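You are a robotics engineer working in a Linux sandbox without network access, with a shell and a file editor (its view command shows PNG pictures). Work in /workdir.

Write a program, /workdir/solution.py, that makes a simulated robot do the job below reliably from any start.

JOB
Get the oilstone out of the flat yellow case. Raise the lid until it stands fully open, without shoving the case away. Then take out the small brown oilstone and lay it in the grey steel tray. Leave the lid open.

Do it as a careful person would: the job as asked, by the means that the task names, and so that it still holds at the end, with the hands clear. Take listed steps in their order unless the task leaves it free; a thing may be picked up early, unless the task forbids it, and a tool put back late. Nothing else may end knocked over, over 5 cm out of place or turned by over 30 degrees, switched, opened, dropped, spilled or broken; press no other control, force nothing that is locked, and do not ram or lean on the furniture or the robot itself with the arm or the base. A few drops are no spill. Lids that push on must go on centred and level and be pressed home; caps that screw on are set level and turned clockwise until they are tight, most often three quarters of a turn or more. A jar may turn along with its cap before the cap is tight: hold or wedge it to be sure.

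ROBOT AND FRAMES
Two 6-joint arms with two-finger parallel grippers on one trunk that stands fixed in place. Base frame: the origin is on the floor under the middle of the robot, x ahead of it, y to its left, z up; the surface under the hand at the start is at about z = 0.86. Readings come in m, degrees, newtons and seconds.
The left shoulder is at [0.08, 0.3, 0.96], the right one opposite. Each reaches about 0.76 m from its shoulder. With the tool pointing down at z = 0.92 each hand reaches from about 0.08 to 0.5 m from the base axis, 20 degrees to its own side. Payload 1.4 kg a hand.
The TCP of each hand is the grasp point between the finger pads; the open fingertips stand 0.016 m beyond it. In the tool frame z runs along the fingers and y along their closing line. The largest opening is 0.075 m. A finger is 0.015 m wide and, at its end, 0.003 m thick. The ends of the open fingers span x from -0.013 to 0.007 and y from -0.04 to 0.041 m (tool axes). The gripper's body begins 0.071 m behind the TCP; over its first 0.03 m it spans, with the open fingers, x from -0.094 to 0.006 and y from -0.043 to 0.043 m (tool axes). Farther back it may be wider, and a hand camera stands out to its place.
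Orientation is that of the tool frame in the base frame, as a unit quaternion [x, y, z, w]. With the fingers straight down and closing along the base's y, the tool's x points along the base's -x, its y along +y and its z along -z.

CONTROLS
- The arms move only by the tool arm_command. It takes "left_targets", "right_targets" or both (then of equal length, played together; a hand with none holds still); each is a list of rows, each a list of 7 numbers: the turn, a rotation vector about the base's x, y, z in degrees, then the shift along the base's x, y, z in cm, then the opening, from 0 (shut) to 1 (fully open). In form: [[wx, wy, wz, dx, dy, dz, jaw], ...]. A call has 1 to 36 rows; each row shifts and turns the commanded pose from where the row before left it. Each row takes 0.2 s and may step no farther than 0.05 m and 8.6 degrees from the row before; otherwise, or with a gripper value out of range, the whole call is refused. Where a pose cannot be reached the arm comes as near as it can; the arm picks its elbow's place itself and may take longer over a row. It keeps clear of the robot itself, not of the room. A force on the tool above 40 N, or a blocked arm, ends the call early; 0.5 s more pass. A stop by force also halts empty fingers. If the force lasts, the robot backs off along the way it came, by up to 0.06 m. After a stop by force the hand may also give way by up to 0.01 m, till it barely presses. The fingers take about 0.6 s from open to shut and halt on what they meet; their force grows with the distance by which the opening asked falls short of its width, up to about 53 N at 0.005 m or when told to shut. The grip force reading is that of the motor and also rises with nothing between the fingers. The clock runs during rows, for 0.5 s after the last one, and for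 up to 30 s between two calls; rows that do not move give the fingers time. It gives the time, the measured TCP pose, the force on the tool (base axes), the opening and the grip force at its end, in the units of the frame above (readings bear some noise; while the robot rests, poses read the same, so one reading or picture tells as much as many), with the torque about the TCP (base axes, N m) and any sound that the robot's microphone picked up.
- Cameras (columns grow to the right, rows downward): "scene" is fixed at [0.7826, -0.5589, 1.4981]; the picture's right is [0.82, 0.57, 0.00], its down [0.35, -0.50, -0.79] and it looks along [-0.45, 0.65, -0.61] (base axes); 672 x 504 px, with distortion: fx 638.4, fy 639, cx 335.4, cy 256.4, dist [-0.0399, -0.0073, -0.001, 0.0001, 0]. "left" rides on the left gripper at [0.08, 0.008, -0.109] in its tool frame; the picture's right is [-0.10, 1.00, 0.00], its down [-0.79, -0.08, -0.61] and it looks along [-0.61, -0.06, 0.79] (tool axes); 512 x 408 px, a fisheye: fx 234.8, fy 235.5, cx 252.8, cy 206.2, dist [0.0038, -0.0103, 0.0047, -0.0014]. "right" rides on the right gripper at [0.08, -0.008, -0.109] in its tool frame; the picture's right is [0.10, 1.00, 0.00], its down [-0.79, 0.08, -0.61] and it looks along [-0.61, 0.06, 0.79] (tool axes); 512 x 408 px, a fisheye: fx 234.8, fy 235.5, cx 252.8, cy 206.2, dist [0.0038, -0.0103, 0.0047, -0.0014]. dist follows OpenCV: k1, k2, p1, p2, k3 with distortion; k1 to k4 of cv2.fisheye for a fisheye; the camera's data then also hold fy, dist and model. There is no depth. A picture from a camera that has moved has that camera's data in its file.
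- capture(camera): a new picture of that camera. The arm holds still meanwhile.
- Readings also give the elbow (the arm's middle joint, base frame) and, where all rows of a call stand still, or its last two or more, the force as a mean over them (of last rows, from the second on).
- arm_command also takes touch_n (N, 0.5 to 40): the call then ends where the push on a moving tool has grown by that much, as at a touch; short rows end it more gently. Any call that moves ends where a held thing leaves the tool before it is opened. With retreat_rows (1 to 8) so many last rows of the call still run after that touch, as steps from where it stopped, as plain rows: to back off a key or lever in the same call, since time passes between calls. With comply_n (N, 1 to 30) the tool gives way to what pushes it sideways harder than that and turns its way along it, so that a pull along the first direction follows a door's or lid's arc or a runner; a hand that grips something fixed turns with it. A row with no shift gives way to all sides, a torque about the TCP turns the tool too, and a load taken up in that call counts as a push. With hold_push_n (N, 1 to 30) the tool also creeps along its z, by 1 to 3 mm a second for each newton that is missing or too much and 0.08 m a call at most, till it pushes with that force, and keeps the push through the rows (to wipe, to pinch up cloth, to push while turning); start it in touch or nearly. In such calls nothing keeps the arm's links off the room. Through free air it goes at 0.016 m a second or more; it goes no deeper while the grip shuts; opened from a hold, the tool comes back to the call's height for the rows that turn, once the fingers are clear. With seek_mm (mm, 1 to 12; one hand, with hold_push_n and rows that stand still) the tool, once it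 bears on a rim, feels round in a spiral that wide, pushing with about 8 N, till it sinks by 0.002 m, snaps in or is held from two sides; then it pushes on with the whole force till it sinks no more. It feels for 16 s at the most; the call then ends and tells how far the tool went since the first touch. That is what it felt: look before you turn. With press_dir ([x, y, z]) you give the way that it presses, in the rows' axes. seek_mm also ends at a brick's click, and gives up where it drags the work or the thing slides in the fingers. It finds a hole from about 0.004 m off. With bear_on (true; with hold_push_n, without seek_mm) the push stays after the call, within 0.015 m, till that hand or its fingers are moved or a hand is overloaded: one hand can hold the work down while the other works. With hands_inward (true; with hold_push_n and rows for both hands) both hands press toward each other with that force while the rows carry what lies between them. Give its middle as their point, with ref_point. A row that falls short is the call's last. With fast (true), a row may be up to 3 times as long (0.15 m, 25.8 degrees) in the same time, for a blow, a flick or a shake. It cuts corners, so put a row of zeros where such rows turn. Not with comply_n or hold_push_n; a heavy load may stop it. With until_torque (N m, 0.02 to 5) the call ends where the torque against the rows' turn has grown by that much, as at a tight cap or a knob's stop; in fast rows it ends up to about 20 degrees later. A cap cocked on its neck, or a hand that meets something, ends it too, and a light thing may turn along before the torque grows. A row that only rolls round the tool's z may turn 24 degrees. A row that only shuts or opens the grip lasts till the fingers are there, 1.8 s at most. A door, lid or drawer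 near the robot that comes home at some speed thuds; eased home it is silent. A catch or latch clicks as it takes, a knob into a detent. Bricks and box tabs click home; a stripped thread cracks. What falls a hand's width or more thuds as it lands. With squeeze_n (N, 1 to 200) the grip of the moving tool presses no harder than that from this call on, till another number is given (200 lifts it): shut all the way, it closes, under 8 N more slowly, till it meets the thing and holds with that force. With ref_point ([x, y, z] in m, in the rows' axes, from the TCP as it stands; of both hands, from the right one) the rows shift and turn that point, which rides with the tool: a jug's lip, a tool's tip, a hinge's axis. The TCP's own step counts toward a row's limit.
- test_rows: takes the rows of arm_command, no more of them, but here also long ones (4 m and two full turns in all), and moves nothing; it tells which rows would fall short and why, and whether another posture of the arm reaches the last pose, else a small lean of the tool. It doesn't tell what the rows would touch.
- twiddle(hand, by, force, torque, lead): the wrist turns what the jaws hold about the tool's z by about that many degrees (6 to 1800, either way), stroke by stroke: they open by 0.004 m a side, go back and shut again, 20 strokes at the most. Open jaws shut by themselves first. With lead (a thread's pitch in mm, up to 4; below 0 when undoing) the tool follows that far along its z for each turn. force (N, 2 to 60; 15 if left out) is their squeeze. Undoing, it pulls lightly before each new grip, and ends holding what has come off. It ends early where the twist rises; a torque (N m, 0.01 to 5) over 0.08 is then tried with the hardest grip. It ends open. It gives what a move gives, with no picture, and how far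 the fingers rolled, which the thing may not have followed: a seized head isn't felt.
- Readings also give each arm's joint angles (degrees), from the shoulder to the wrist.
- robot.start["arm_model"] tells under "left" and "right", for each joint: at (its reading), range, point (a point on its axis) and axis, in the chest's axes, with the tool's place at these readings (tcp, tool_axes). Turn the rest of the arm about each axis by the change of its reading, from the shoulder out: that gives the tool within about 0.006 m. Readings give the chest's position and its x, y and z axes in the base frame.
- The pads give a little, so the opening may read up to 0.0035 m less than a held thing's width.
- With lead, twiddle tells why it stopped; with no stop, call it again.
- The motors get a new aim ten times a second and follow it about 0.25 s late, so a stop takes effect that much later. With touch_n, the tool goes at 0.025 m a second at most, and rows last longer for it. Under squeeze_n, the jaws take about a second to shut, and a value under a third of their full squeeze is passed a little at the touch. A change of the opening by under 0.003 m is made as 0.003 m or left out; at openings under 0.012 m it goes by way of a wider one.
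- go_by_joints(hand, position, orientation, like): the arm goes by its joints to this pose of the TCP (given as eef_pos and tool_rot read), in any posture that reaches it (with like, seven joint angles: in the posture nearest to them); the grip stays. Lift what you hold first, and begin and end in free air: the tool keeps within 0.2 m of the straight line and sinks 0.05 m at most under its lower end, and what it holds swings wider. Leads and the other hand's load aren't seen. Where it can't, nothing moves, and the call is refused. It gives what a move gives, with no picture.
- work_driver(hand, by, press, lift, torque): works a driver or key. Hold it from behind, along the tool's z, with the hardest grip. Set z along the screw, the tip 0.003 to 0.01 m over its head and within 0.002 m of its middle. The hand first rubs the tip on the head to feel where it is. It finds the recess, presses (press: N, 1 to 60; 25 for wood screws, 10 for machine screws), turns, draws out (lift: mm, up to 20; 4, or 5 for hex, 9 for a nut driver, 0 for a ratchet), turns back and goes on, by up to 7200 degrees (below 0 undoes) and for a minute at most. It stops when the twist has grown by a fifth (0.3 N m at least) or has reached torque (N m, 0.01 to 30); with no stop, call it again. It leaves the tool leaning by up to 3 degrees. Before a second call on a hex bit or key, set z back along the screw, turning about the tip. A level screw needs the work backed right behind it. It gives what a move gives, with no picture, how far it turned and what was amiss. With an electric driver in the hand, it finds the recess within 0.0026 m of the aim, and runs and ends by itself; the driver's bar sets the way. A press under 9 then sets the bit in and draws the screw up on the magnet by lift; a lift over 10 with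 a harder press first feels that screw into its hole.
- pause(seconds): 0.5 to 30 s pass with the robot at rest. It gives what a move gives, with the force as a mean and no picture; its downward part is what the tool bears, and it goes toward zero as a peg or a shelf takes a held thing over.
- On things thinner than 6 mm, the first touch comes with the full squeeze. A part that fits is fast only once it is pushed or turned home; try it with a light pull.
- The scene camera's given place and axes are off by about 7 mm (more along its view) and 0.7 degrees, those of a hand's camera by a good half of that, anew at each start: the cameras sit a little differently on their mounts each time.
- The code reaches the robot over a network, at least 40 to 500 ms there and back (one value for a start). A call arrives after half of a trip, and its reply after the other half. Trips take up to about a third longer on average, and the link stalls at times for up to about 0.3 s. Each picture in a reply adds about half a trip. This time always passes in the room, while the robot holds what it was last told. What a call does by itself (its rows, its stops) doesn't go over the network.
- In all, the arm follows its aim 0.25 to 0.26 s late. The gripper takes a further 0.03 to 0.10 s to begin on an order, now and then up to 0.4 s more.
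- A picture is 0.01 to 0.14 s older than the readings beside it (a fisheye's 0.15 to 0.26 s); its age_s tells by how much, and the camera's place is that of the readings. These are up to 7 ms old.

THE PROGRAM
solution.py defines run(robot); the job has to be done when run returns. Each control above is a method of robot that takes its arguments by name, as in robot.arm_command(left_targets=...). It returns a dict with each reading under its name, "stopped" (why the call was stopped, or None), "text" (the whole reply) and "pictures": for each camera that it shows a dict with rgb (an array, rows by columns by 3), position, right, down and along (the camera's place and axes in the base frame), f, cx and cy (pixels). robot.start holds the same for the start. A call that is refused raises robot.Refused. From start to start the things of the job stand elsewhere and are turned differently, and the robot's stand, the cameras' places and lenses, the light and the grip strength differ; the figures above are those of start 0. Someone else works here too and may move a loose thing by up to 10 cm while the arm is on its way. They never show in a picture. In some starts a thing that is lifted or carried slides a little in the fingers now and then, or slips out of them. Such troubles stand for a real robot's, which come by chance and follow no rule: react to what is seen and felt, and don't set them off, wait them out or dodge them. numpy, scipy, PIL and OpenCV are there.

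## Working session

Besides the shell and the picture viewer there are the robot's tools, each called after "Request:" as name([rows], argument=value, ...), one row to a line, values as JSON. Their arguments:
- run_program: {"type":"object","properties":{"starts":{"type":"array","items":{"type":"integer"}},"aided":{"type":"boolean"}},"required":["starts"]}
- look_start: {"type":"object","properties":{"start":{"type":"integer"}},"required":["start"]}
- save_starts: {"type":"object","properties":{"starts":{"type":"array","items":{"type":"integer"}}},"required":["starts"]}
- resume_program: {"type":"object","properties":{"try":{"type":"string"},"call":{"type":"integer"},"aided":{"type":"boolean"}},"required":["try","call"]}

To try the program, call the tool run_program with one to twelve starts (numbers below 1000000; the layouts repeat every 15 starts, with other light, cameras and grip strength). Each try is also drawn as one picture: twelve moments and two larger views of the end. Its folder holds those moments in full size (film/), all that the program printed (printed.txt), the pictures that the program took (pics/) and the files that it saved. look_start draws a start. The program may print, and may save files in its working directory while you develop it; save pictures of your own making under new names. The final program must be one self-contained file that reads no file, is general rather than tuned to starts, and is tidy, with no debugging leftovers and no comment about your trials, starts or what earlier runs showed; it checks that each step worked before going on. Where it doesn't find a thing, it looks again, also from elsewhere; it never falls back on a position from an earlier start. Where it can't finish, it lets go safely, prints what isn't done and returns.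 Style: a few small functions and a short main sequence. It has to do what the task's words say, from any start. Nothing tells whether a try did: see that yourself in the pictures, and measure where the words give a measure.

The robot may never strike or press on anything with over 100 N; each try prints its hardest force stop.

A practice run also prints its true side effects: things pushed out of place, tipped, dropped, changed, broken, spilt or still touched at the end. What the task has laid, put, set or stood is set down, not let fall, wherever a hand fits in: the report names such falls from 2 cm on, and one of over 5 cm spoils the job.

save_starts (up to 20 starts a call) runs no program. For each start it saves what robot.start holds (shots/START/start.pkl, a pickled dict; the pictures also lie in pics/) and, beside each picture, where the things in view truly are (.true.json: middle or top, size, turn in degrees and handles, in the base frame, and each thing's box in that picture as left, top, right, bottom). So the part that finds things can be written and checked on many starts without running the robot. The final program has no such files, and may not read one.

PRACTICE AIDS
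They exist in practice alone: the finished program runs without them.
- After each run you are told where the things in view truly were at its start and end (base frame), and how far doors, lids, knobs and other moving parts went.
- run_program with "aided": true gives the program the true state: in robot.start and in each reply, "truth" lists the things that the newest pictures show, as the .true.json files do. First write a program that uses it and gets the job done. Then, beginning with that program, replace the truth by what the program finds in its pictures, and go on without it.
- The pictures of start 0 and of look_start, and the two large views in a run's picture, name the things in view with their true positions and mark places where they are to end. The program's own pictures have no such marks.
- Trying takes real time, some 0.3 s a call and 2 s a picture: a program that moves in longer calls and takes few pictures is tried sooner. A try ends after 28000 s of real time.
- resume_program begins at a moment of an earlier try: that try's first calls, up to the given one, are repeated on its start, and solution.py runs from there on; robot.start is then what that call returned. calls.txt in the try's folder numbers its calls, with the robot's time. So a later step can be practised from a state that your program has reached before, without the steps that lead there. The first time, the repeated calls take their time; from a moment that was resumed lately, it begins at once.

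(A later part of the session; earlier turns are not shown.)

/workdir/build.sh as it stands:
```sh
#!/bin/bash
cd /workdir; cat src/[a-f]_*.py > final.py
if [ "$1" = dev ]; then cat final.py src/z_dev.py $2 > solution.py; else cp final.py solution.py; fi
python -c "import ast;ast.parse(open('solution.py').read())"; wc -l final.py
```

```bash
cd /workdir && cat src/e_plan.py src/f_job.py; cat src/z_dev.py; cat summ.py ed.py
```

```text
# ---------------------------------------------------------------- planning

def grip_pose(pitch, lean=0.0, flip=0.0):
    """The hand's pose in the stone's frame, its pads on the long sides near the middle."""
    around = turn("z", flip)
    return around @ [-0.006, 0, 0.012], around @ turn("x", lean) @ tool(0, pitch)


def holds(shop, arm, stones, pitch, before=None):
    """For each place of the stone, the least awkward hold, preferably like a pose chosen before."""
    tips = (0, 12, 24) if stones[0].angle else (0,)
    tip, lean, flip = np.array(list(product(tips, (0, -4, 4, -8, 8, -12, 12, -18, 18), (0, 180)))).T
    place, axes = grip_pose(pitch + tip, lean, flip)
    frames = [frame(stone) for stone in stones]
    poses = np.vstack([carried(f, place) for f in frames]), np.vstack([f[1] @ axes for f in frames])
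    slack = arm.slack(poses)
    cost = ((6 / np.maximum(slack, 0.01)) ** 2 + np.tile(np.hypot(tip, lean) / 9, len(stones)) ** 2
            + (50 * gap(poses, before) if before else gap(poses, arm.pose)))
    fingers, rest = [carried([part[slack > 0] for part in poses], points)
                     for points in hand_points(GRASP_OPENING)]
    room = np.minimum(clearance(rest, shop.boxes), rest[..., 2].min(1) - BENCH)
    cost[slack > 0] += ((0.01 / (clearance(fingers, shop.boxes) + 0.004)) ** 2
                        + (0.01 / np.maximum(room, 1e-4)) ** 2)
    best = cost.reshape(len(stones), -1).argmin(1) + len(lean) * np.arange(len(stones))
    return [Hold(cost[i], (poses[0][i], poses[1][i]), stone) for i, stone in zip(best, stones)]


def rests_in_tray(tray):
    """Places for the stone in the tray, each with the cost of being near its walls."""
    middles = carried(frame(tray), block((0, -0.02, 0.02), (0, -0.015, 0.015), [0]))
    stones = [Thing("stone", x, y, tray.yaw + yaw, 0, FLOOR)
              for x, y, _ in middles for yaw in range(0, 180, 15)]
    return {stone: (0.03 / margin(stone, tray)) ** 2 for stone in stones if margin(stone, tray) > 0.01}


def rests_on_bench(shop):
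    """Places for the stone between the case and the tray, each with the cost of not being bare."""
    case, tray = shop.things["case"], shop.things["tray"]
    surround = block(np.linspace(-0.06, 0.06, 7), np.linspace(-0.04, 0.04, 5), [-0.011])
    rests = {}
    for dx, y, yaw in product((-0.04, -0.02, 0), np.linspace(case.y, tray.y, 17), range(0, 180, 15)):
        stone = Thing("stone", case.x + dx, y, yaw)
        ground = carried(frame(stone), surround)
        room = clearance(ground, shop.boxes)
        if room > 0.012 and max(margin(stone, case), margin(stone, tray)) < 0:
            wood = [sample(view.maps["wood"], view.project(ground[None])) for view in shop.overviews]
            rests[stone] = (0.012 / room) ** 2 - 8 * dx + 5 * (1 - np.nan_to_num(wood).max(0).mean())
    return rests


def cheapest(shop, arm, rests, pitch, before=None):
    if not rests:
        return Hold(np.inf, None, None)
    options = [hold._replace(cost=hold.cost + rests[hold.stone])
               for hold in holds(shop, arm, list(rests), pitch, before)]
    return min(options, key=lambda hold: hold.cost)


def destinations(shop):
    """Where the stone may be set down; a place on the bench costs the way on to the tray too."""
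    in_tray, on_bench = rests_in_tray(shop.things["tray"]), rests_on_bench(shop)
    if not on_bench:
        return in_tray
    onward = np.min([np.array([3 * hold.cost for hold in holds(shop, arm, list(on_bench), pitch)])
                     + cheapest(shop, arm, in_tray, pitch).cost
                     for arm, pitch in product(shop.arms, PITCHES)], 0)
    return in_tray | {stone: on_bench[stone] + cost + 1 for stone, cost in zip(on_bench, onward)}


def choose_grip(shop):
    """The arm and the pitch of its hand that suit both taking the stone and setting it down."""
    rests = destinations(shop)
    costs = {(arm, pitch): 3 * holds(shop, arm, [shop.things["stone"]], pitch)[0].cost
             + cheapest(shop, arm, rests, pitch).cost for arm, pitch in product(shop.arms, PITCHES)}
    if min(costs.values()) > TOO_AWKWARD:
        raise Setback("no hand can take the stone toward the tray")
    return min(costs, key=costs.get)


# ---------------------------------------------------------------- the job

def lid_arc(case, angle):
    """Where the lifting fingertip goes: under the lip at first, later under the lid itself."""
    radius = np.interp(angle, (30, 45, 65, 85), (0.127, 0.123, 0.1205, 0.112))
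    return carried(lid_frame(case._replace(angle=angle)), np.array([-radius, 0, 0]))[0]


def raise_lid(shop):
    """Slide the lower finger's pad under the lip and carry the lid over on it."""
    case = shop.things["case"]
    arm = shop.nearest_arm(case)
    fingertip = np.array([0, -np.sign(arm.sideways(case)[2, 1]) * JAW / 2, FINGERTIP])

    def under_lip(_):
        seen = shop.things["case"]
        axes = turn("z", seen.yaw - case.yaw) @ arm.sideways(case)
        return lid_arc(seen, seen.angle - 6) - axes @ fingertip, axes

    back = turn("z", case.yaw) @ [-0.03, 0, 0]
    if np.linalg.norm(arm.settle(shop.close_in(arm, "case", under_lip, [back]))) < 0.008:
        case = shop.things["case"]
        for _ in range(30):
            tip = carried(arm.pose, fingertip)[0]
            x, _, z = (tip - lid_frame(case)[0]) @ turn("z", case.yaw)
            angle = np.degrees(np.arctan2(z, -x))
            if angle > LID_OPEN - 4 or np.linalg.norm(arm.lag) > 0.06:
                break
            arm.nudge(lid_arc(case, min(angle + (6 if angle < 45 else 10), LID_OPEN - 1)) - tip)
        shop.things["case"] = case._replace(angle=angle)
    arm.nudge(back)


def open_case(shop):
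    """Raise the lid unless it is seen to stand fully open; returns whether it was."""
    case = shop.find("case")
    if case.angle > LID_OPEN - 8:
        shop.things["case"] = case._replace(angle=LID_OPEN)
        return True
    raise_lid(shop)
    return False


def way_from_walls(shop):
    """The sideways shift of the hand that centres a finger between the stone and a near wall."""
    stone = frame(shop.things["stone"])
    sides = np.array([carried(stone, block((-0.02, 0.02), [y], [0])) for y in (-0.0125, 0.0125)])
    gaps = np.minimum(clearance(sides, shop.boxes), 0.028)
    return stone[1][:, 1] * (gaps[1] - gaps[0]) / 2


def drag_clear(arm, pose, way):
    """Slide the stone away from a wall, with the shut fingertips pressing on its top."""
    arm.grip(0)
    arm.settle(shifted(pose, 0.03 * UP))
    arm.bear_down(0.019)
    for _ in range(8):
        if (arm.pose[0] - pose[0]) @ way < 0.024:
            arm.nudge(0.01 * way, pace=0.003)
    arm.rise()


def descend(arm, pose):
    """Lower the hand to a pose in stages; if it meets something, lift it again and return False."""
    if all(arm.settle(shifted(pose, height * UP))[2] < 0.008 for height in (0.04, 0.018, 0)):
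        return True
    arm.move(shifted(pose, 0.055 * UP), pace=0.01)
    return False


def pick_up(shop, arm, pitch):
    def grasp(before):
        hold = holds(shop, arm, [shop.things["stone"]], pitch, before)[0]
        if hold.cost > TOO_AWKWARD:
            raise Setback("the hand cannot get to the stone")
        return hold.pose

    arm.jaw = GRASP_OPENING
    for side in (0, 0, 0.005, -0.005):
        pose = shop.close_in(arm, "stone", grasp, [0.075 * UP, 0.045 * UP])
        way = way_from_walls(shop)
        if np.linalg.norm(way) > 0.0075:
            drag_clear(arm, pose, unit(way))
            raise Setback("the stone had to be drawn away from a wall first")
        if descend(arm, shifted(pose, way + side * pose[1][:, 1])):
            break
    else:
        raise Setback("the fingers met something on their way down to the stone")
    place, axes = grip_pose(pitch)
    arm.load, arm.pitch, arm.taken_at = [(BODY["stone"] - place) @ axes], pitch, arm.pose
    shop.laid = False
    arm.grip(0)
    arm.rise()


def set_down(shop, arm):
    def rest(before):
        hold = cheapest(shop, arm, destinations(shop), arm.pitch, before)
        if hold.cost > TOO_AWKWARD:
            raise Setback("there is nowhere to set the stone down")
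        return hold.pose

    pose = shop.close_in(arm, "tray", rest, [0.105 * UP])
    if any(arm.settle(shifted(pose, height * UP))[2] > 0.018 for height in (0.05, 0.008)):
        put_back(shop, arm)
        raise Setback("the stone met something on its way down")
    let_go(arm)
    shop.laid = True


def let_go(arm):
    """Lower the stone until something bears it, open the fingers and lift the hand."""
    arm.bear_down(0)
    arm.load = []
    arm.grip(GRASP_OPENING)
    arm.rise()


def put_back(shop, arm):
    """Set the stone down where it was taken."""
    arm.rise()
    arm.move(shifted(arm.taken_at, 0.105 * UP), boxes=shop.boxes)
    arm.settle(shifted(arm.taken_at, 0.03 * UP))
    let_go(arm)


def move_stone(shop):
    """Take the stone one stage toward the tray; returns whether it has been laid in the tray."""
    arm = max(shop.arms, key=lambda arm: len(arm.load))
    if arm.load:
        shop.find("tray")
    else:
        shop.things.setdefault("stone", Thing("stone", *shop.things["case"][1:4]))
        stone = shop.find("stone")
        if shop.laid and not stone.angle and margin(stone, shop.things["tray"]) > -0.004:
            return True
        arm, pitch = choose_grip(shop)
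        shop.park(but=arm)
        pick_up(shop, arm, pitch)
    try:
        set_down(shop, arm)
    finally:                                 # laid or lost, it is to be sought under the hand
        (x, y, _), axes = arm.pose
        shop.things["stone"] = Thing("stone", x, y, np.degrees(np.arctan2(-axes[0, 1], axes[1, 1])))
    return False


def find_tray(shop):
    return bool(shop.find("tray"))


def withdraw(shop):
    """Put back a stone that is still held, and draw the hands clear."""
    for arm in shop.arms:
        if arm.load:
            put_back(shop, arm)
    shop.park()
    return True


def persist(step, shop, rounds):
    """Repeat a step until it finds its work done; returns whether it came to that."""
    for _ in range(rounds):
        try:
            if step(shop):
                return True
        except (Setback, shop.robot.Refused) as setback:
            print(f"Setback: {setback}.")
    return False


def run(robot):
    shop = Shop(robot)
    if not (persist(find_tray, shop, 2) and persist(open_case, shop, 6)):
        print("Not done: the lid is not open, and the oilstone is not in the tray.")
    elif not persist(move_stone, shop, 20):
        print("Not done: the oilstone has not been laid in the tray.")
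    elif not persist(open_case, shop, 3):
        print("Not done: the lid did not stay open.")
    else:
        print("Done: the lid stands open and the oilstone lies in the tray.")
    persist(withdraw, shop, 3)


# ======== development logging (not part of the final program)
import pickle, time, traceback
_LOG, _TXT, _T, _ST = [], [], {}, {}
_NAME = {'case': 'yellow electrode case', 'tray': 'arbor tray', 'stone': 'oilstone'}
def _true():
    o = {}
    for k, n in _NAME.items():
        if n in _T:
            t = _T[n]
            o[k] = (k, *t['centre'][:2], t['yaw'] + (90 if k == 'case' else 0), _T.get('electrode case lid', {}).get('now', 0) if k == 'case' else t['tilt'], t['foot_top_z'][0] - .86)
    return o
def _f(t): return '%s(%.3f %.3f %.0f a%.0f r%.3f)' % tuple(t)
def _say(*a): _TXT.append('[%d] ' % _ST.get('n', 0) + ' '.join(map(str, a)))
class _Robot:
    def __init__(s, r): s.r = r; s.start = r.start; s.Refused = r.Refused; s.note(r.start); _ST['n'] = 0
    def note(s, o):
        _ST['n'] = _ST.get('n', 0) + 1
        _T.update({t['name']: t for t in o.get('truth', []) if 'centre' in t}); return o
    def capture(s, **k): return s.note(s.r.capture(**k))
    def arm_command(s, **k):
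        o = s.note(s.r.arm_command(**k))
        e = {k: v for k, v in o.items() if k not in s.start and 'allow' not in k and 'mean' not in k}
        if e or o['stopped']: _say('   EXTRA', e, o['stopped'])
        return o
    def __getattr__(s, n): return getattr(s.r, n)
_sightings = sightings
def sightings(view, last, radius, others, swing=10):
    r = _sightings(view, last, radius, others, swing); kind = last.kind; things = {t.kind: t for t in others}
    tr = _true()
    _LOG.append(dict(picture=view.picture, pivot=view.pivot, doubt=view.doubt.copy(), error=view.error.copy(), covered=view._covered, kind=kind, things={k: tuple(t) for k, t in things.items()}, last=tuple(last), swing=swing, radius=radius, true=tr, call=_ST['n'], result=[(s.quality, tuple(s.thing), s.error) for s in r]))
    _say('see#%d' % (len(_LOG) - 1), 'wide' if radius > .3 else '', _f(r[0].thing) if r else None, 'true', _f(tr[kind]) if kind in tr else None, 'err', np.round(r[0].error * [1000, 1, 1], 1) if r else '', [round(float(s.quality), 2) for s in r[:5]])
    return r
_vinit = View.__init__
def _vi(self, picture, pivot, doubt, error=(0, 0, 0), covered=()):
    _vinit(self, picture, pivot, doubt, error, covered); self._covered = covered
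View.__init__ = _vi
_send = Arm.send
def _s(self, rows):
    try: _send(self, rows)
    finally:
        tr = _true()
        _say('  ', self.side[0], len(rows), 'pose', np.round(self.pose[0] - [0, 0, .86], 3), np.round(self.wrist_angles(*self.pose)), 'lag', np.round(1000 * (self.reading[0] - self.order[0])), 'slack %.1f open %.4f' % (self.slack(corrected(self.order, self.error)), self.opening), *[_f(tr[k]) for k in ('case', 'stone') if k in tr])
Arm.send = _s
def _wrap(name):
    f = globals()[name]
    def g(*a, **k):
        _say('>>', name, *[x.side if isinstance(x, Arm) else x for x in a if isinstance(x, (Arm, int, float, str))]); t = time.time()
        try: return f(*a, **k)
        except Setback as e: _say('!! Setback', name, e); raise
    g.__name__ = name
    globals()[name] = g
for _n in ('raise_lid', 'pick_up', 'set_down', 'let_go', 'choose_grip', 'drag_clear', 'put_back'):
    if _n in globals(): _wrap(_n)
_run = run
def run(robot):
    np.set_printoptions(suppress=True, linewidth=200)
    try: _run(_Robot(robot))
    except Exception: print(traceback.format_exc()[-900:])
    finally:
        open('log.txt', 'w').write('\n'.join(_TXT) + '\n'); pickle.dump(_LOG, open('log.pkl', 'wb'))
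"""One compact line set per run: grasps, set-downs, lid, worst accepted sightings."""
import sys,re,glob,pickle,numpy as np
def parse(l):
    m=re.search(r'^\[(\d+)\]\s+([lr]) \d+ pose \[(.*?)\] \[(.*?)\] lag \[(.*?)\] slack (\S+) open (\S+)',l)
    if not m: return None
    f=lambda s:np.array(s.replace('a','').replace('r','').split(),float)
    g=lambda k:f(re.search(k+r'\((.*?)\)',l)[1]) if k+'(' in l else np.full(5,np.nan)
    return dict(n=int(m[1]),arm=m[2],p=f(m[3]),w=f(m[4]),lag=f(m[5]),slack=float(m[6]),open=float(m[7]),case=g('case'),stone=g('stone'))
for d in sorted(sum([glob.glob(f'/workdir/runs/{a}') for a in sys.argv[1:]],[]),key=lambda d:(d.split('_start')[0],int(d.split('_start')[1]))):
    out=[];prev=None;first=None;phase='';maxlag={};lidmove=None;grip=None
    for l in open(d+'/log.txt'):
        if '>>' in l:
            phase=l.split()[2]
            if phase=='choose_grip' and lidmove is None and prev: lidmove=1000*np.hypot(*(prev['case']-first['case'])[:2])
            if phase in('pick_up','drag_clear'): out.append('|'+phase[:4]+' '+''.join(w[0] if w.isalpha() else w for w in l.split()[3:]))
            if phase=='raise_lid': out.append('lid')
        if '!!' in l: out.append('!'+l.split()[0]+' '.join(l.split()[4:])[-24:])
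        r=parse(l)
        if not r: continue
        if first is None or np.isnan(first['case'][0]): first=r
        maxlag[phase]=max(maxlag.get(phase,0),np.linalg.norm(r['lag']))
        if prev and prev['arm']==r['arm']:
            if prev['open']>.04 and r['open']<.03 and phase=='pick_up':
                out.append('[%d]off%.0f'%(r['n'],1000*np.hypot(*((r['stone']-prev['stone'])[:2]-(r['p']-prev['p'])[:2]))));grip=r['p'][2]-r['stone'][4]
            if .015<r['open']<.03 and grip and abs(r['p'][2]-r['stone'][4]-grip)>.011: out.append('slid%.0f'%(1000*(r['p'][2]-r['stone'][4]-grip)));grip=None
            if .015<prev['open']<.03 and r['open']>.04: out.append('rel(r%.0f a%.0f)'%(1000*prev['stone'][4],prev['stone'][3]))
        prev=r
    L=pickle.load(open(d+'/log.pkl','rb'));q={};ang=[]
    for i,e in enumerate(L):
        if e['radius']<.3 and e['swing'] and e['result']:
            q.setdefault(e['kind'][0],[]).append((round(float(e['result'][0][0]),2),i))
            if e['kind']=='case' and e['result'][0][1][4]: ang.append(round(e['result'][0][1][4]))
    print(d.split('/')[-1],' '.join(out),'|| lag lid %.0f'%maxlag.get('raise_lid',0),'case %.0f/%.0f'%(lidmove or 0,1000*np.hypot(*(prev['case']-first['case'])[:2])),ang,' '.join('%s%.2f#%d'%(k,*min(v)) for k,v in q.items()))
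def sub(f,*pairs):
    s=open('/workdir/src/'+f).read()
    for a,b in zip(pairs[::2],pairs[1::2]):
        if isinstance(a,tuple):
            i=s.index(a[0]);j=s.index(a[1],i+1) if a[1] else len(s);s=s[:i]+b+s[j:]
        else:
            assert s.count(a)==1,(s.count(a),a);s=s.replace(a,b)
    open('/workdir/src/'+f,'w').write(s)
```

```bash
cd /workdir && ./build.sh dev
```

```text
891 final.py
```

Request:
run_program(starts=[1,4,25,17,19,21,23,33,35,42], aided=true)

```text
start 1: the program ran to its end; ended at 119 s after 75 calls; force stops 0; side effects: none; picture: runs/013_start1/film.png
truly, at the start (base frame, m): electrode case lid middle [0.519, -0.15, 0.904], turned to -0.0 degrees (shut 0.0, open 110.0); oilstone middle [0.52, -0.15, 0.875], turned -90.0 degrees; arbor tray top [0.546, 0.112, 0.864], turned 136.0 degrees; yellow electrode case middle [0.52, -0.15, 0.878], turned -90.0 degrees; arbor tray middle [0.546, 0.112, 0.88], turned 136.0 degrees; left bench drawer middle [0.58, 0.28, 0.71], slid to 0.0 (shut 0.0, open 0.36); middle bench drawer middle [0.58, -0.2, 0.71], slid to 0.0 (shut 0.0, open 0.36); bright burr middle [0.71, 0.341, 0.866], slid to -0.0 (shut 0.0, open 0.003); nylon blank middle [0.71, -0.38, 0.882], turned -90.0 degrees; nylon pip middle [0.71, -0.38, 0.904], slid to -0.0 (shut 0.0, open 0.005); steel flat middle [0.71, 0.42, 0.866], turned -90.0 degrees; aluminium blank middle [0.695, -0.46, 0.882], turned -90.0 degrees; aluminium pip middle [0.695, -0.46, 0.904], slid to -0.0 (shut 0.0, open 0.005); dull burr middle [0.77, 0.341, 0.866], slid to 0.0 (shut 0.0, open 0.003); knurled nut middle [0.75, -0.15, 0.898], turned -90.0 degrees; brass blank middle [0.69, -0.55, 0.882], turned -90.0 degrees
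truly, at the end (base frame, m): electrode case lid middle [0.611, -0.15, 0.954], turned to 110.0 degrees (shut 0.0, open 110.0); oilstone middle [0.54, 0.127, 0.875], turned -102.0 degrees; arbor tray top [0.546, 0.112, 0.864], turned 136.0 degrees; yellow electrode case middle [0.52, -0.15, 0.878], turned -90.0 degrees; arbor tray middle [0.546, 0.112, 0.88], turned 136.0 degrees
truly, parts that move: electrode case lid turns from 0 (shut) to 110 (open) degrees: -0 at the start, -0 to 110 on the way, 110 at the end; left bench drawer slides from 0 (shut) to 360 (open) mm: 0 at the start, 0 to 0 on the way, 0 at the end; middle bench drawer slides from 0 (shut) to 360 (open) mm: 0 at the start, 0 to 0 on the way, 0 at the end; bright burr slides from 0 (shut) to 3 (open) mm: -0 at the start, -0 to -0 on the way, -0 at the end; nylon pip slides from 0 (shut) to 5 (open) mm: -0 at the start, -0 to -0 on the way, -0 at the end; aluminium pip slides from 0 (shut) to 5 (open) mm: -0 at the start, -0 to -0 on the way, -0 at the end; dull burr slides from 0 (shut) to 3 (open) mm: 0 at the start, 0 to 0 on the way, 0 at the end; brass pip slides from 0 (shut) to 5 (open) mm: 0 at the start, 0 to 0 on the way, 0 at the end
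Done: the lid stands open and the oilstone lies in the tray.

start 4: the program ran to its end; ended at 163 s after 101 calls; force stops 0; side effects: none; picture: runs/013_start4/film.png
truly, at the start (base frame, m): electrode case lid middle [0.519, -0.15, 0.904], turned to -0.0 degrees (shut 0.0, open 110.0); oilstone middle [0.52, -0.15, 0.875], turned -90.0 degrees; arbor tray top [0.481, 0.214, 0.864], turned -18.0 degrees; yellow electrode case middle [0.52, -0.15, 0.878], turned -90.0 degrees; arbor tray middle [0.481, 0.214, 0.88], turned -18.0 degrees; middle bench drawer middle [0.58, -0.2, 0.71], slid to 0.0 (shut 0.0, open 0.36); nylon blank middle [0.71, -0.38, 0.882], turned -90.0 degrees; nylon pip middle [0.71, -0.38, 0.904], slid to -0.0 (shut 0.0, open 0.005); left bench drawer middle [0.58, 0.28, 0.71], slid to 0.0 (shut 0.0, open 0.36); aluminium blank middle [0.695, -0.46, 0.882], turned -90.0 degrees; aluminium pip middle [0.695, -0.46, 0.904], slid to -0.0 (shut 0.0, open 0.005); knurled nut middle [0.75, -0.15, 0.898], turned -90.0 degrees; brass blank middle [0.69, -0.55, 0.882], turned -90.0 degrees; brass pip middle [0.69, -0.55, 0.904], slid to 0.0 (shut 0.0, open 0.005); fixture plate middle [0.75, -0.11, 0.882], turned -90.0 degrees; bright burr middle [0.71, 0.341, 0.866], slid to -0.0 (shut 0.0, open 0.003)
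truly, at the end (base frame, m): electrode case lid middle [0.611, -0.15, 0.954], turned to 110.0 degrees (shut 0.0, open 110.0); oilstone middle [0.493, 0.209, 0.875], turned 161.0 degrees; arbor tray top [0.481, 0.214, 0.864], turned -18.0 degrees; arbor tray middle [0.481, 0.214, 0.88], turned -18.0 degrees; yellow electrode case middle [0.52, -0.15, 0.878], turned -90.0 degrees
truly, parts that move: electrode case lid turns from 0 (shut) to 110 (open) degrees: -0 at the start, -0 to 110 on the way, 110 at the end; middle bench drawer slides from 0 (shut) to 360 (open) mm: 0 at the start, 0 to 0 on the way, 0 at the end; nylon pip slides from 0 (shut) to 5 (open) mm: -0 at the start, -0 to -0 on the way, -0 at the end; left bench drawer slides from 0 (shut) to 360 (open) mm: 0 at the start, 0 to 0 on the way, 0 at the end; aluminium pip slides from 0 (shut) to 5 (open) mm: -0 at the start, -0 to -0 on the way, -0 at the end; brass pip slides from 0 (shut) to 5 (open) mm: 0 at the start, 0 to 0 on the way, 0 at the end; bright burr slides from 0 (shut) to 3 (open) mm: -0 at the start, -0 to -0 on the way, -0 at the end; front bush slides from 0 (shut) to 16 (open) mm: 0 at the start, 0 to 0 on the way, 0 at the end
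Done: the lid stands open and the oilstone lies in the tray.

start 25: the program ran to its end; ended at 157 s after 102 calls; force stops 0; side effects: none; picture: runs/013_start25/film.png
truly, at the start (base frame, m): electrode case lid middle [0.519, -0.2, 0.904], turned to -0.0 degrees (shut 0.0, open 110.0); oilstone middle [0.52, -0.2, 0.875], turned -90.0 degrees; arbor tray top [0.574, 0.124, 0.864], turned 54.0 degrees; yellow electrode case middle [0.52, -0.2, 0.878], turned -90.0 degrees; arbor tray middle [0.574, 0.124, 0.88], turned 54.0 degrees; middle bench drawer middle [0.58, -0.25, 0.71], slid to 0.0 (shut 0.0, open 0.36); left bench drawer middle [0.58, 0.23, 0.71], slid to 0.0 (shut 0.0, open 0.36); steel flat middle [0.71, 0.37, 0.866], turned -90.0 degrees; nylon blank middle [0.71, -0.43, 0.882], turned -90.0 degrees; nylon pip middle [0.71, -0.43, 0.904], slid to -0.0 (shut 0.0, open 0.005); aluminium blank middle [0.695, -0.51, 0.882], turned -90.0 degrees; aluminium pip middle [0.695, -0.51, 0.904], slid to -0.0 (shut 0.0, open 0.005); knurled nut middle [0.75, -0.2, 0.898], turned -90.0 degrees; steel flat middle [0.77, 0.37, 0.866], turned -90.0 degrees; fixture plate middle [0.75, -0.16, 0.882], turned -90.0 degrees; knurled nut middle [0.75, -0.12, 0.898], turned -90.0 degrees
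truly, at the end (base frame, m): electrode case lid middle [0.611, -0.2, 0.954], turned to 110.0 degrees (shut 0.0, open 110.0); oilstone middle [0.578, 0.121, 0.875], turned -141.0 degrees; arbor tray top [0.574, 0.124, 0.864], turned 54.0 degrees; yellow electrode case middle [0.52, -0.2, 0.878], turned -90.0 degrees; arbor tray middle [0.574, 0.124, 0.88], turned 54.0 degrees
truly, parts that move: electrode case lid turns from 0 (shut) to 110 (open) degrees: -0 at the start, -0 to 110 on the way, 110 at the end; middle bench drawer slides from 0 (shut) to 360 (open) mm: 0 at the start, 0 to 0 on the way, 0 at the end; left bench drawer slides from 0 (shut) to 360 (open) mm: 0 at the start, 0 to 0 on the way, 0 at the end; nylon pip slides from 0 (shut) to 5 (open) mm: -0 at the start, -0 to -0 on the way, -0 at the end; aluminium pip slides from 0 (shut) to 5 (open) mm: -0 at the start, -0 to -0 on the way, -0 at the end; brass pip slides from 0 (shut) to 5 (open) mm: 0 at the start, 0 to 0 on the way, 0 at the end; front bush slides from 0 (shut) to 16 (open) mm: 0 at the start, 0 to 0 on the way, 0 at the end; press ram slides from 0 (shut) to 60 (open) mm: 0 at the start, 0 to 0 on the way, 0 at the end
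Done: the lid stands open and the oilstone lies in the tray.

start 17: the program ran to its end; ended at 176 s after 101 calls; force stops 0; side effects: none; picture: runs/013_start17/film.png
truly, at the start (base frame, m): electrode case lid middle [0.519, -0.15, 0.904], turned to -0.0 degrees (shut 0.0, open 110.0); oilstone middle [0.52, -0.15, 0.875], turned -90.0 degrees; arbor tray top [0.498, 0.182, 0.864], turned 159.0 degrees; yellow electrode case middle [0.52, -0.15, 0.878], turned -90.0 degrees; arbor tray middle [0.498, 0.182, 0.88], turned 159.0 degrees; middle bench drawer middle [0.58, -0.2, 0.71], slid to 0.0 (shut 0.0, open 0.36); nylon blank middle [0.71, -0.38, 0.882], turned -90.0 degrees; left bench drawer middle [0.58, 0.28, 0.71], slid to 0.0 (shut 0.0, open 0.36); aluminium blank middle [0.695, -0.46, 0.882], turned -90.0 degrees; knurled nut middle [0.75, -0.15, 0.898], turned -90.0 degrees; brass blank middle [0.69, -0.55, 0.882], turned -90.0 degrees; fixture plate middle [0.75, -0.11, 0.882], turned -90.0 degrees; bright burr middle [0.71, 0.341, 0.866], slid to -0.0 (shut 0.0, open 0.003); steel flat middle [0.71, 0.42, 0.866], turned -90.0 degrees; knurled nut middle [0.75, -0.07, 0.898], turned -90.0 degrees; collet chuck middle [0.83, -0.28, 0.902], turned -90.0 degrees
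truly, at the end (base frame, m): electrode case lid middle [0.611, -0.15, 0.954], turned to 110.0 degrees (shut 0.0, open 110.0); oilstone middle [0.518, 0.177, 0.875], turned 160.0 degrees; arbor tray top [0.498, 0.182, 0.864], turned 159.0 degrees; arbor tray middle [0.498, 0.182, 0.88], turned 159.0 degrees; yellow electrode case middle [0.52, -0.15, 0.878], turned -90.0 degrees
truly, parts that move: electrode case lid turns from 0 (shut) to 110 (open) degrees: -0 at the start, -0 to 110 on the way, 110 at the end; middle bench drawer slides from 0 (shut) to 360 (open) mm: 0 at the start, 0 to 0 on the way, 0 at the end; left bench drawer slides from 0 (shut) to 360 (open) mm: 0 at the start, 0 to 0 on the way, 0 at the end; bright burr slides from 0 (shut) to 3 (open) mm: -0 at the start, -0 to -0 on the way, -0 at the end; front bush slides from 0 (shut) to 16 (open) mm: 0 at the start, 0 to 0 on the way, 0 at the end; dull burr slides from 0 (shut) to 3 (open) mm: 0 at the start, 0 to 0 on the way, 0 at the end; press ram slides from 0 (shut) to 60 (open) mm: 0 at the start, 0 to 0 on the way, 0 at the end; rear bush slides from 0 (shut) to 16 (open) mm: 0 at the start, 0 to 0 on the way, 0 at the end
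Done: the lid stands open and the oilstone lies in the tray.

start 19: the program ran to its end; ended at 198 s after 123 calls; force stops 0; side effects: none; picture: runs/013_start19/film.png
truly, at the start (base frame, m): electrode case lid middle [0.519, -0.15, 0.904], turned to -0.0 degrees (shut 0.0, open 110.0); oilstone middle [0.52, -0.15, 0.875], turned -90.0 degrees; arbor tray top [0.481, 0.214, 0.864], turned -18.0 degrees; yellow electrode case middle [0.52, -0.15, 0.878], turned -90.0 degrees; arbor tray middle [0.481, 0.214, 0.88], turned -18.0 degrees; middle bench drawer middle [0.58, -0.2, 0.71], slid to 0.0 (shut 0.0, open 0.36); nylon blank middle [0.71, -0.38, 0.882], turned -90.0 degrees; left bench drawer middle [0.58, 0.28, 0.71], slid to 0.0 (shut 0.0, open 0.36); aluminium blank middle [0.695, -0.46, 0.882], turned -90.0 degrees; aluminium pip middle [0.695, -0.46, 0.904], slid to -0.0 (shut 0.0, open 0.005); knurled nut middle [0.75, -0.15, 0.898], turned -90.0 degrees; brass blank middle [0.69, -0.55, 0.882], turned -90.0 degrees; brass pip middle [0.69, -0.55, 0.904], slid to 0.0 (shut 0.0, open 0.005); fixture plate middle [0.75, -0.11, 0.882], turned -90.0 degrees; bright burr middle [0.71, 0.341, 0.866], slid to -0.0 (shut 0.0, open 0.003); knurled nut middle [0.75, -0.07, 0.898], turned -90.0 degrees
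truly, at the end (base frame, m): electrode case lid middle [0.611, -0.15, 0.954], turned to 110.0 degrees (shut 0.0, open 110.0); oilstone middle [0.491, 0.217, 0.875], turned 162.0 degrees; arbor tray top [0.481, 0.214, 0.864], turned -18.0 degrees; arbor tray middle [0.481, 0.214, 0.88], turned -18.0 degrees; yellow electrode case middle [0.52, -0.15, 0.878], turned -90.0 degrees
truly, parts that move: electrode case lid turns from 0 (shut) to 110 (open) degrees: -0 at the start, -0 to 110 on the way, 110 at the end; middle bench drawer slides from 0 (shut) to 360 (open) mm: 0 at the start, 0 to 0 on the way, 0 at the end; left bench drawer slides from 0 (shut) to 360 (open) mm: 0 at the start, 0 to 0 on the way, 0 at the end; aluminium pip slides from 0 (shut) to 5 (open) mm: -0 at the start, -0 to -0 on the way, -0 at the end; brass pip slides from 0 (shut) to 5 (open) mm: 0 at the start, 0 to 0 on the way, 0 at the end; bright burr slides from 0 (shut) to 3 (open) mm: -0 at the start, -0 to -0 on the way, -0 at the end; front bush slides from 0 (shut) to 16 (open) mm: 0 at the start, 0 to 0 on the way, 0 at the end; press ram slides from 0 (shut) to 60 (open) mm: 0 at the start, 0 to 0 on the way, 0 at the end
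Done: the lid stands open and the oilstone lies in the tray.

start 21: the program ran to its end; ended at 110 s after 74 calls; force stops 0; side effects: none; picture: runs/013_start21/film.png
truly, at the start (base frame, m): electrode case lid middle [0.519, -0.25, 0.904], turned to -0.0 degrees (shut 0.0, open 110.0); arbor tray top [0.494, -0.001, 0.864], turned 96.0 degrees; yellow electrode case middle [0.52, -0.25, 0.878], turned -90.0 degrees; middle bench drawer middle [0.58, -0.3, 0.71], slid to 0.0 (shut 0.0, open 0.36); left bench drawer middle [0.58, 0.18, 0.71], slid to 0.0 (shut 0.0, open 0.36); arbor tray middle [0.494, -0.001, 0.88], turned 96.0 degrees; steel flat middle [0.71, 0.32, 0.866], turned -90.0 degrees; bright burr middle [0.71, 0.241, 0.866], slid to -0.0 (shut 0.0, open 0.003); knurled nut middle [0.75, -0.25, 0.898], turned -90.0 degrees; nylon blank middle [0.71, -0.48, 0.882], turned -90.0 degrees; nylon pip middle [0.71, -0.48, 0.904], slid to -0.0 (shut 0.0, open 0.005); fixture plate middle [0.75, -0.21, 0.882], turned -90.0 degrees; knurled nut middle [0.75, -0.17, 0.898], turned -90.0 degrees; steel flat middle [0.77, 0.32, 0.866], turned -90.0 degrees; dull burr middle [0.77, 0.241, 0.866], slid to 0.0 (shut 0.0, open 0.003); aluminium blank middle [0.695, -0.56, 0.882], turned -90.0 degrees
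truly, at the end (base frame, m): electrode case lid middle [0.611, -0.25, 0.954], turned to 110.0 degrees (shut 0.0, open 110.0); oilstone middle [0.503, -0.003, 0.875], turned -84.0 degrees; arbor tray top [0.494, -0.001, 0.864], turned 96.0 degrees; yellow electrode case middle [0.52, -0.25, 0.878], turned -90.0 degrees; arbor tray middle [0.494, -0.001, 0.88], turned 96.0 degrees
truly, parts that move: electrode case lid turns from 0 (shut) to 110 (open) degrees: -0 at the start, -0 to 110 on the way, 110 at the end; middle bench drawer slides from 0 (shut) to 360 (open) mm: 0 at the start, 0 to 0 on the way, 0 at the end; left bench drawer slides from 0 (shut) to 360 (open) mm: 0 at the start, 0 to 0 on the way, 0 at the end; bright burr slides from 0 (shut) to 3 (open) mm: -0 at the start, -0 to -0 on the way, -0 at the end; nylon pip slides from 0 (shut) to 5 (open) mm: -0 at the start, -0 to -0 on the way, -0 at the end; dull burr slides from 0 (shut) to 3 (open) mm: 0 at the start, 0 to 0 on the way, 0 at the end; aluminium pip slides from 0 (shut) to 5 (open) mm: -0 at the start, -0 to -0 on the way, -0 at the end; front bush slides from 0 (shut) to 16 (open) mm: 0 at the start, 0 to 0 on the way, 0 at the end
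Done: the lid stands open and the oilstone lies in the tray.

start 23: the program ran to its end; ended at 228 s after 148 calls; force stops 0; side effects: none; picture: runs/013_start23/film.png
truly, at the start (base frame, m): electrode case lid middle [0.519, -0.15, 0.904], turned to -0.0 degrees (shut 0.0, open 110.0); oilstone middle [0.52, -0.15, 0.875], turned -90.0 degrees; arbor tray top [0.539, 0.17, 0.864], turned 159.0 degrees; arbor tray middle [0.539, 0.17, 0.88], turned 159.0 degrees; yellow electrode case middle [0.52, -0.15, 0.878], turned -90.0 degrees; left bench drawer middle [0.58, 0.28, 0.71], slid to 0.0 (shut 0.0, open 0.36); middle bench drawer middle [0.58, -0.2, 0.71], slid to 0.0 (shut 0.0, open 0.36); bright burr middle [0.71, 0.341, 0.866], slid to -0.0 (shut 0.0, open 0.003); nylon blank middle [0.71, -0.38, 0.882], turned -90.0 degrees; steel flat middle [0.71, 0.42, 0.866], turned -90.0 degrees; aluminium blank middle [0.695, -0.46, 0.882], turned -90.0 degrees; dull burr middle [0.77, 0.341, 0.866], slid to 0.0 (shut 0.0, open 0.003); knurled nut middle [0.75, -0.15, 0.898], turned -90.0 degrees; brass blank middle [0.69, -0.55, 0.882], turned -90.0 degrees; brass pip middle [0.69, -0.55, 0.904], slid to 0.0 (shut 0.0, open 0.005); steel flat middle [0.77, 0.42, 0.866], turned -90.0 degrees
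truly, at the end (base frame, m): electrode case lid middle [0.519, -0.15, 0.904], turned to -0.0 degrees (shut 0.0, open 110.0); arbor tray top [0.539, 0.17, 0.864], turned 159.0 degrees; yellow electrode case middle [0.52, -0.15, 0.878], turned -90.0 degrees; arbor tray middle [0.539, 0.17, 0.88], turned 159.0 degrees
truly, parts that move: electrode case lid turns from 0 (shut) to 110 (open) degrees: -0 at the start, -0 to -0 on the way, -0 at the end; left bench drawer slides from 0 (shut) to 360 (open) mm: 0 at the start, 0 to 0 on the way, 0 at the end; middle bench drawer slides from 0 (shut) to 360 (open) mm: 0 at the start, 0 to 0 on the way, 0 at the end; bright burr slides from 0 (shut) to 3 (open) mm: -0 at the start, -0 to -0 on the way, -0 at the end; dull burr slides from 0 (shut) to 3 (open) mm: 0 at the start, 0 to 0 on the way, 0 at the end; brass pip slides from 0 (shut) to 5 (open) mm: 0 at the start, 0 to 0 on the way, 0 at the end; front bush slides from 0 (shut) to 16 (open) mm: 0 at the start, 0 to 0 on the way, 0 at the end; press ram slides from 0 (shut) to 60 (open) mm: 0 at the start, 0 to 0 on the way, 0 at the end
Not done: the lid is not open, and the oilstone is not in the tray.

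start 33: the program ran to its end; ended at 117 s after 74 calls; force stops 0; side effects: none; picture: runs/013_start33/film.png
truly, at the start (base frame, m): electrode case lid middle [0.469, -0.2, 0.904], turned to -0.0 degrees (shut 0.0, open 110.0); oilstone middle [0.47, -0.2, 0.875], turned -90.0 degrees; arbor tray top [0.536, 0.03, 0.864], turned 111.0 degrees; yellow electrode case middle [0.47, -0.2, 0.878], turned -90.0 degrees; left bench drawer middle [0.53, 0.23, 0.71], slid to 0.0 (shut 0.0, open 0.36); bright burr middle [0.66, 0.291, 0.866], slid to -0.0 (shut 0.0, open 0.003); steel flat middle [0.66, 0.37, 0.866], turned -90.0 degrees; middle bench drawer middle [0.53, -0.25, 0.71], slid to 0.0 (shut 0.0, open 0.36); arbor tray middle [0.536, 0.03, 0.88], turned 111.0 degrees; dull burr middle [0.72, 0.291, 0.866], slid to 0.0 (shut 0.0, open 0.003); steel flat middle [0.72, 0.37, 0.866], turned -90.0 degrees; nylon blank middle [0.66, -0.43, 0.882], turned -90.0 degrees; aluminium blank middle [0.645, -0.51, 0.882], turned -90.0 degrees; knurled nut middle [0.7, -0.2, 0.898], turned -90.0 degrees; front bush middle [0.68, 0.0, 0.886], slid to 0.0 (shut 0.0, open 0.016); fixture plate middle [0.7, -0.16, 0.882], turned -90.0 degrees
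truly, at the end (base frame, m): electrode case lid middle [0.561, -0.2, 0.954], turned to 110.0 degrees (shut 0.0, open 110.0); oilstone middle [0.531, 0.049, 0.875], turned -115.0 degrees; arbor tray top [0.536, 0.03, 0.864], turned 111.0 degrees; yellow electrode case middle [0.47, -0.2, 0.878], turned -90.0 degrees; arbor tray middle [0.536, 0.03, 0.88], turned 111.0 degrees; bright burr middle [0.66, 0.291, 0.866], slid to -0.0 (shut 0.0, open 0.003); steel flat middle [0.66, 0.37, 0.866], turned -90.0 degrees; nylon blank middle [0.66, -0.43, 0.882], turned -90.0 degrees; middle bench drawer middle [0.53, -0.25, 0.71], slid to 0.0 (shut 0.0, open 0.36); left bench drawer middle [0.53, 0.23, 0.71], slid to 0.0 (shut 0.0, open 0.36); aluminium blank middle [0.645, -0.51, 0.882], turned -90.0 degrees
truly, parts that move: electrode case lid turns from 0 (shut) to 110 (open) degrees: -0 at the start, -0 to 110 on the way, 110 at the end; left bench drawer slides from 0 (shut) to 360 (open) mm: 0 at the start, 0 to 0 on the way, 0 at the end; bright burr slides from 0 (shut) to 3 (open) mm: -0 at the start, -0 to -0 on the way, -0 at the end; middle bench drawer slides from 0 (shut) to 360 (open) mm: 0 at the start, 0 to 0 on the way, 0 at the end; dull burr slides from 0 (shut) to 3 (open) mm: 0 at the start, 0 to 0 on the way, 0 at the end; front bush slides from 0 (shut) to 16 (open) mm: 0 at the start, 0 to 0 on the way, 0 at the end; rear bush slides from 0 (shut) to 16 (open) mm: 0 at the start, 0 to 0 on the way, 0 at the end; press ram slides from 0 (shut) to 60 (open) mm: 0 at the start, 0 to 0 on the way, 0 at the end
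Done: the lid stands open and the oilstone lies in the tray.

start 35: the program ran to its end; ended at 107 s after 70 calls; force stops 0; side effects: none; picture: runs/013_start35/film.png
truly, at the start (base frame, m): electrode case lid middle [0.469, -0.15, 0.904], turned to -0.0 degrees (shut 0.0, open 110.0); oilstone middle [0.47, -0.15, 0.875], turned -90.0 degrees; arbor tray top [0.513, 0.06, 0.864], turned -16.0 degrees; yellow electrode case middle [0.47, -0.15, 0.878], turned -90.0 degrees; left bench drawer middle [0.53, 0.28, 0.71], slid to 0.0 (shut 0.0, open 0.36); middle bench drawer middle [0.53, -0.2, 0.71], slid to 0.0 (shut 0.0, open 0.36); bright burr middle [0.66, 0.341, 0.866], slid to -0.0 (shut 0.0, open 0.003); arbor tray middle [0.513, 0.06, 0.88], turned -16.0 degrees; nylon blank middle [0.66, -0.38, 0.882], turned -90.0 degrees; nylon pip middle [0.66, -0.38, 0.904], slid to -0.0 (shut 0.0, open 0.005); steel flat middle [0.66, 0.42, 0.866], turned -90.0 degrees; aluminium blank middle [0.645, -0.46, 0.882], turned -90.0 degrees; aluminium pip middle [0.645, -0.46, 0.904], slid to -0.0 (shut 0.0, open 0.005); dull burr middle [0.72, 0.341, 0.866], slid to 0.0 (shut 0.0, open 0.003); knurled nut middle [0.7, -0.15, 0.898], turned -90.0 degrees; steel flat middle [0.72, 0.42, 0.866], turned -90.0 degrees
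truly, at the end (base frame, m): electrode case lid middle [0.561, -0.15, 0.954], turned to 110.0 degrees (shut 0.0, open 110.0); oilstone middle [0.511, 0.059, 0.875], turned 179.0 degrees; arbor tray top [0.513, 0.06, 0.864], turned -16.0 degrees; yellow electrode case middle [0.47, -0.15, 0.878], turned -90.0 degrees; arbor tray middle [0.513, 0.06, 0.88], turned -16.0 degrees; bright burr middle [0.66, 0.341, 0.866], slid to -0.0 (shut 0.0, open 0.003); nylon blank middle [0.66, -0.38, 0.882], turned -90.0 degrees; aluminium blank middle [0.645, -0.46, 0.882], turned -90.0 degrees; left bench drawer middle [0.53, 0.28, 0.71], slid to 0.0 (shut 0.0, open 0.36); steel flat middle [0.66, 0.42, 0.866], turned -90.0 degrees
truly, parts that move: electrode case lid turns from 0 (shut) to 110 (open) degrees: -0 at the start, -0 to 110 on the way, 110 at the end; left bench drawer slides from 0 (shut) to 360 (open) mm: 0 at the start, 0 to 0 on the way, 0 at the end; middle bench drawer slides from 0 (shut) to 360 (open) mm: 0 at the start, 0 to 0 on the way, 0 at the end; bright burr slides from 0 (shut) to 3 (open) mm: -0 at the start, -0 to -0 on the way, -0 at the end; nylon pip slides from 0 (shut) to 5 (open) mm: -0 at the start, -0 to -0 on the way, -0 at the end; aluminium pip slides from 0 (shut) to 5 (open) mm: -0 at the start, -0 to -0 on the way, -0 at the end; dull burr slides from 0 (shut) to 3 (open) mm: 0 at the start, 0 to 0 on the way, 0 at the end; brass pip slides from 0 (shut) to 5 (open) mm: 0 at the start, 0 to 0 on the way, 0 at the end
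Done: the lid stands open and the oilstone lies in the tray.

start 42: the program ran to its end; ended at 197 s after 126 calls; force stops 0; side effects: none; picture: runs/013_start42/film.png
truly, at the start (base frame, m): electrode case lid middle [0.519, -0.2, 0.904], turned to -0.0 degrees (shut 0.0, open 110.0); oilstone middle [0.52, -0.2, 0.875], turned -90.0 degrees; arbor tray top [0.531, 0.03, 0.864], turned 69.0 degrees; yellow electrode case middle [0.52, -0.2, 0.878], turned -90.0 degrees; middle bench drawer middle [0.58, -0.25, 0.71], slid to 0.0 (shut 0.0, open 0.36); left bench drawer middle [0.58, 0.23, 0.71], slid to 0.0 (shut 0.0, open 0.36); arbor tray middle [0.531, 0.03, 0.88], turned 69.0 degrees; bright burr middle [0.71, 0.291, 0.866], slid to -0.0 (shut 0.0, open 0.003); steel flat middle [0.71, 0.37, 0.866], turned -90.0 degrees; nylon blank middle [0.71, -0.43, 0.882], turned -90.0 degrees; aluminium blank middle [0.695, -0.51, 0.882], turned -90.0 degrees; knurled nut middle [0.75, -0.2, 0.898], turned -90.0 degrees; dull burr middle [0.77, 0.291, 0.866], slid to 0.0 (shut 0.0, open 0.003); steel flat middle [0.77, 0.37, 0.866], turned -90.0 degrees; fixture plate middle [0.75, -0.16, 0.882], turned -90.0 degrees; knurled nut middle [0.75, -0.12, 0.898], turned -90.0 degrees
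truly, at the end (base frame, m): electrode case lid middle [0.617, -0.201, 0.954], turned to 110.0 degrees (shut 0.0, open 110.0); oilstone middle [0.528, 0.028, 0.875], turned -126.0 degrees; arbor tray top [0.531, 0.03, 0.864], turned 70.0 degrees; yellow electrode case middle [0.526, -0.2, 0.878], turned -91.0 degrees; arbor tray middle [0.531, 0.03, 0.88], turned 70.0 degrees
truly, parts that move: electrode case lid turns from 0 (shut) to 110 (open) degrees: -0 at the start, -0 to 110 on the way, 110 at the end; middle bench drawer slides from 0 (shut) to 360 (open) mm: 0 at the start, 0 to 0 on the way, 0 at the end; left bench drawer slides from 0 (shut) to 360 (open) mm: 0 at the start, 0 to 0 on the way, 0 at the end; bright burr slides from 0 (shut) to 3 (open) mm: -0 at the start, -0 to -0 on the way, -0 at the end; dull burr slides from 0 (shut) to 3 (open) mm: 0 at the start, 0 to 0 on the way, 0 at the end; brass pip slides from 0 (shut) to 5 (open) mm: 0 at the start, 0 to 0 on the way, 0 at the end; front bush slides from 0 (shut) to 16 (open) mm: 0 at the start, 0 to 0 on the way, 0 at the end; press ram slides from 0 (shut) to 60 (open) mm: 0 at the start, 0 to 0 on the way, 0 at the end
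Setback: the stone had to be drawn away from a wall first.
Setback: the stone had to be drawn away from a wall first.
Setback: the stone had to be drawn away from a wall first.
Done: the lid stands open and the oilstone lies in the tray.
```

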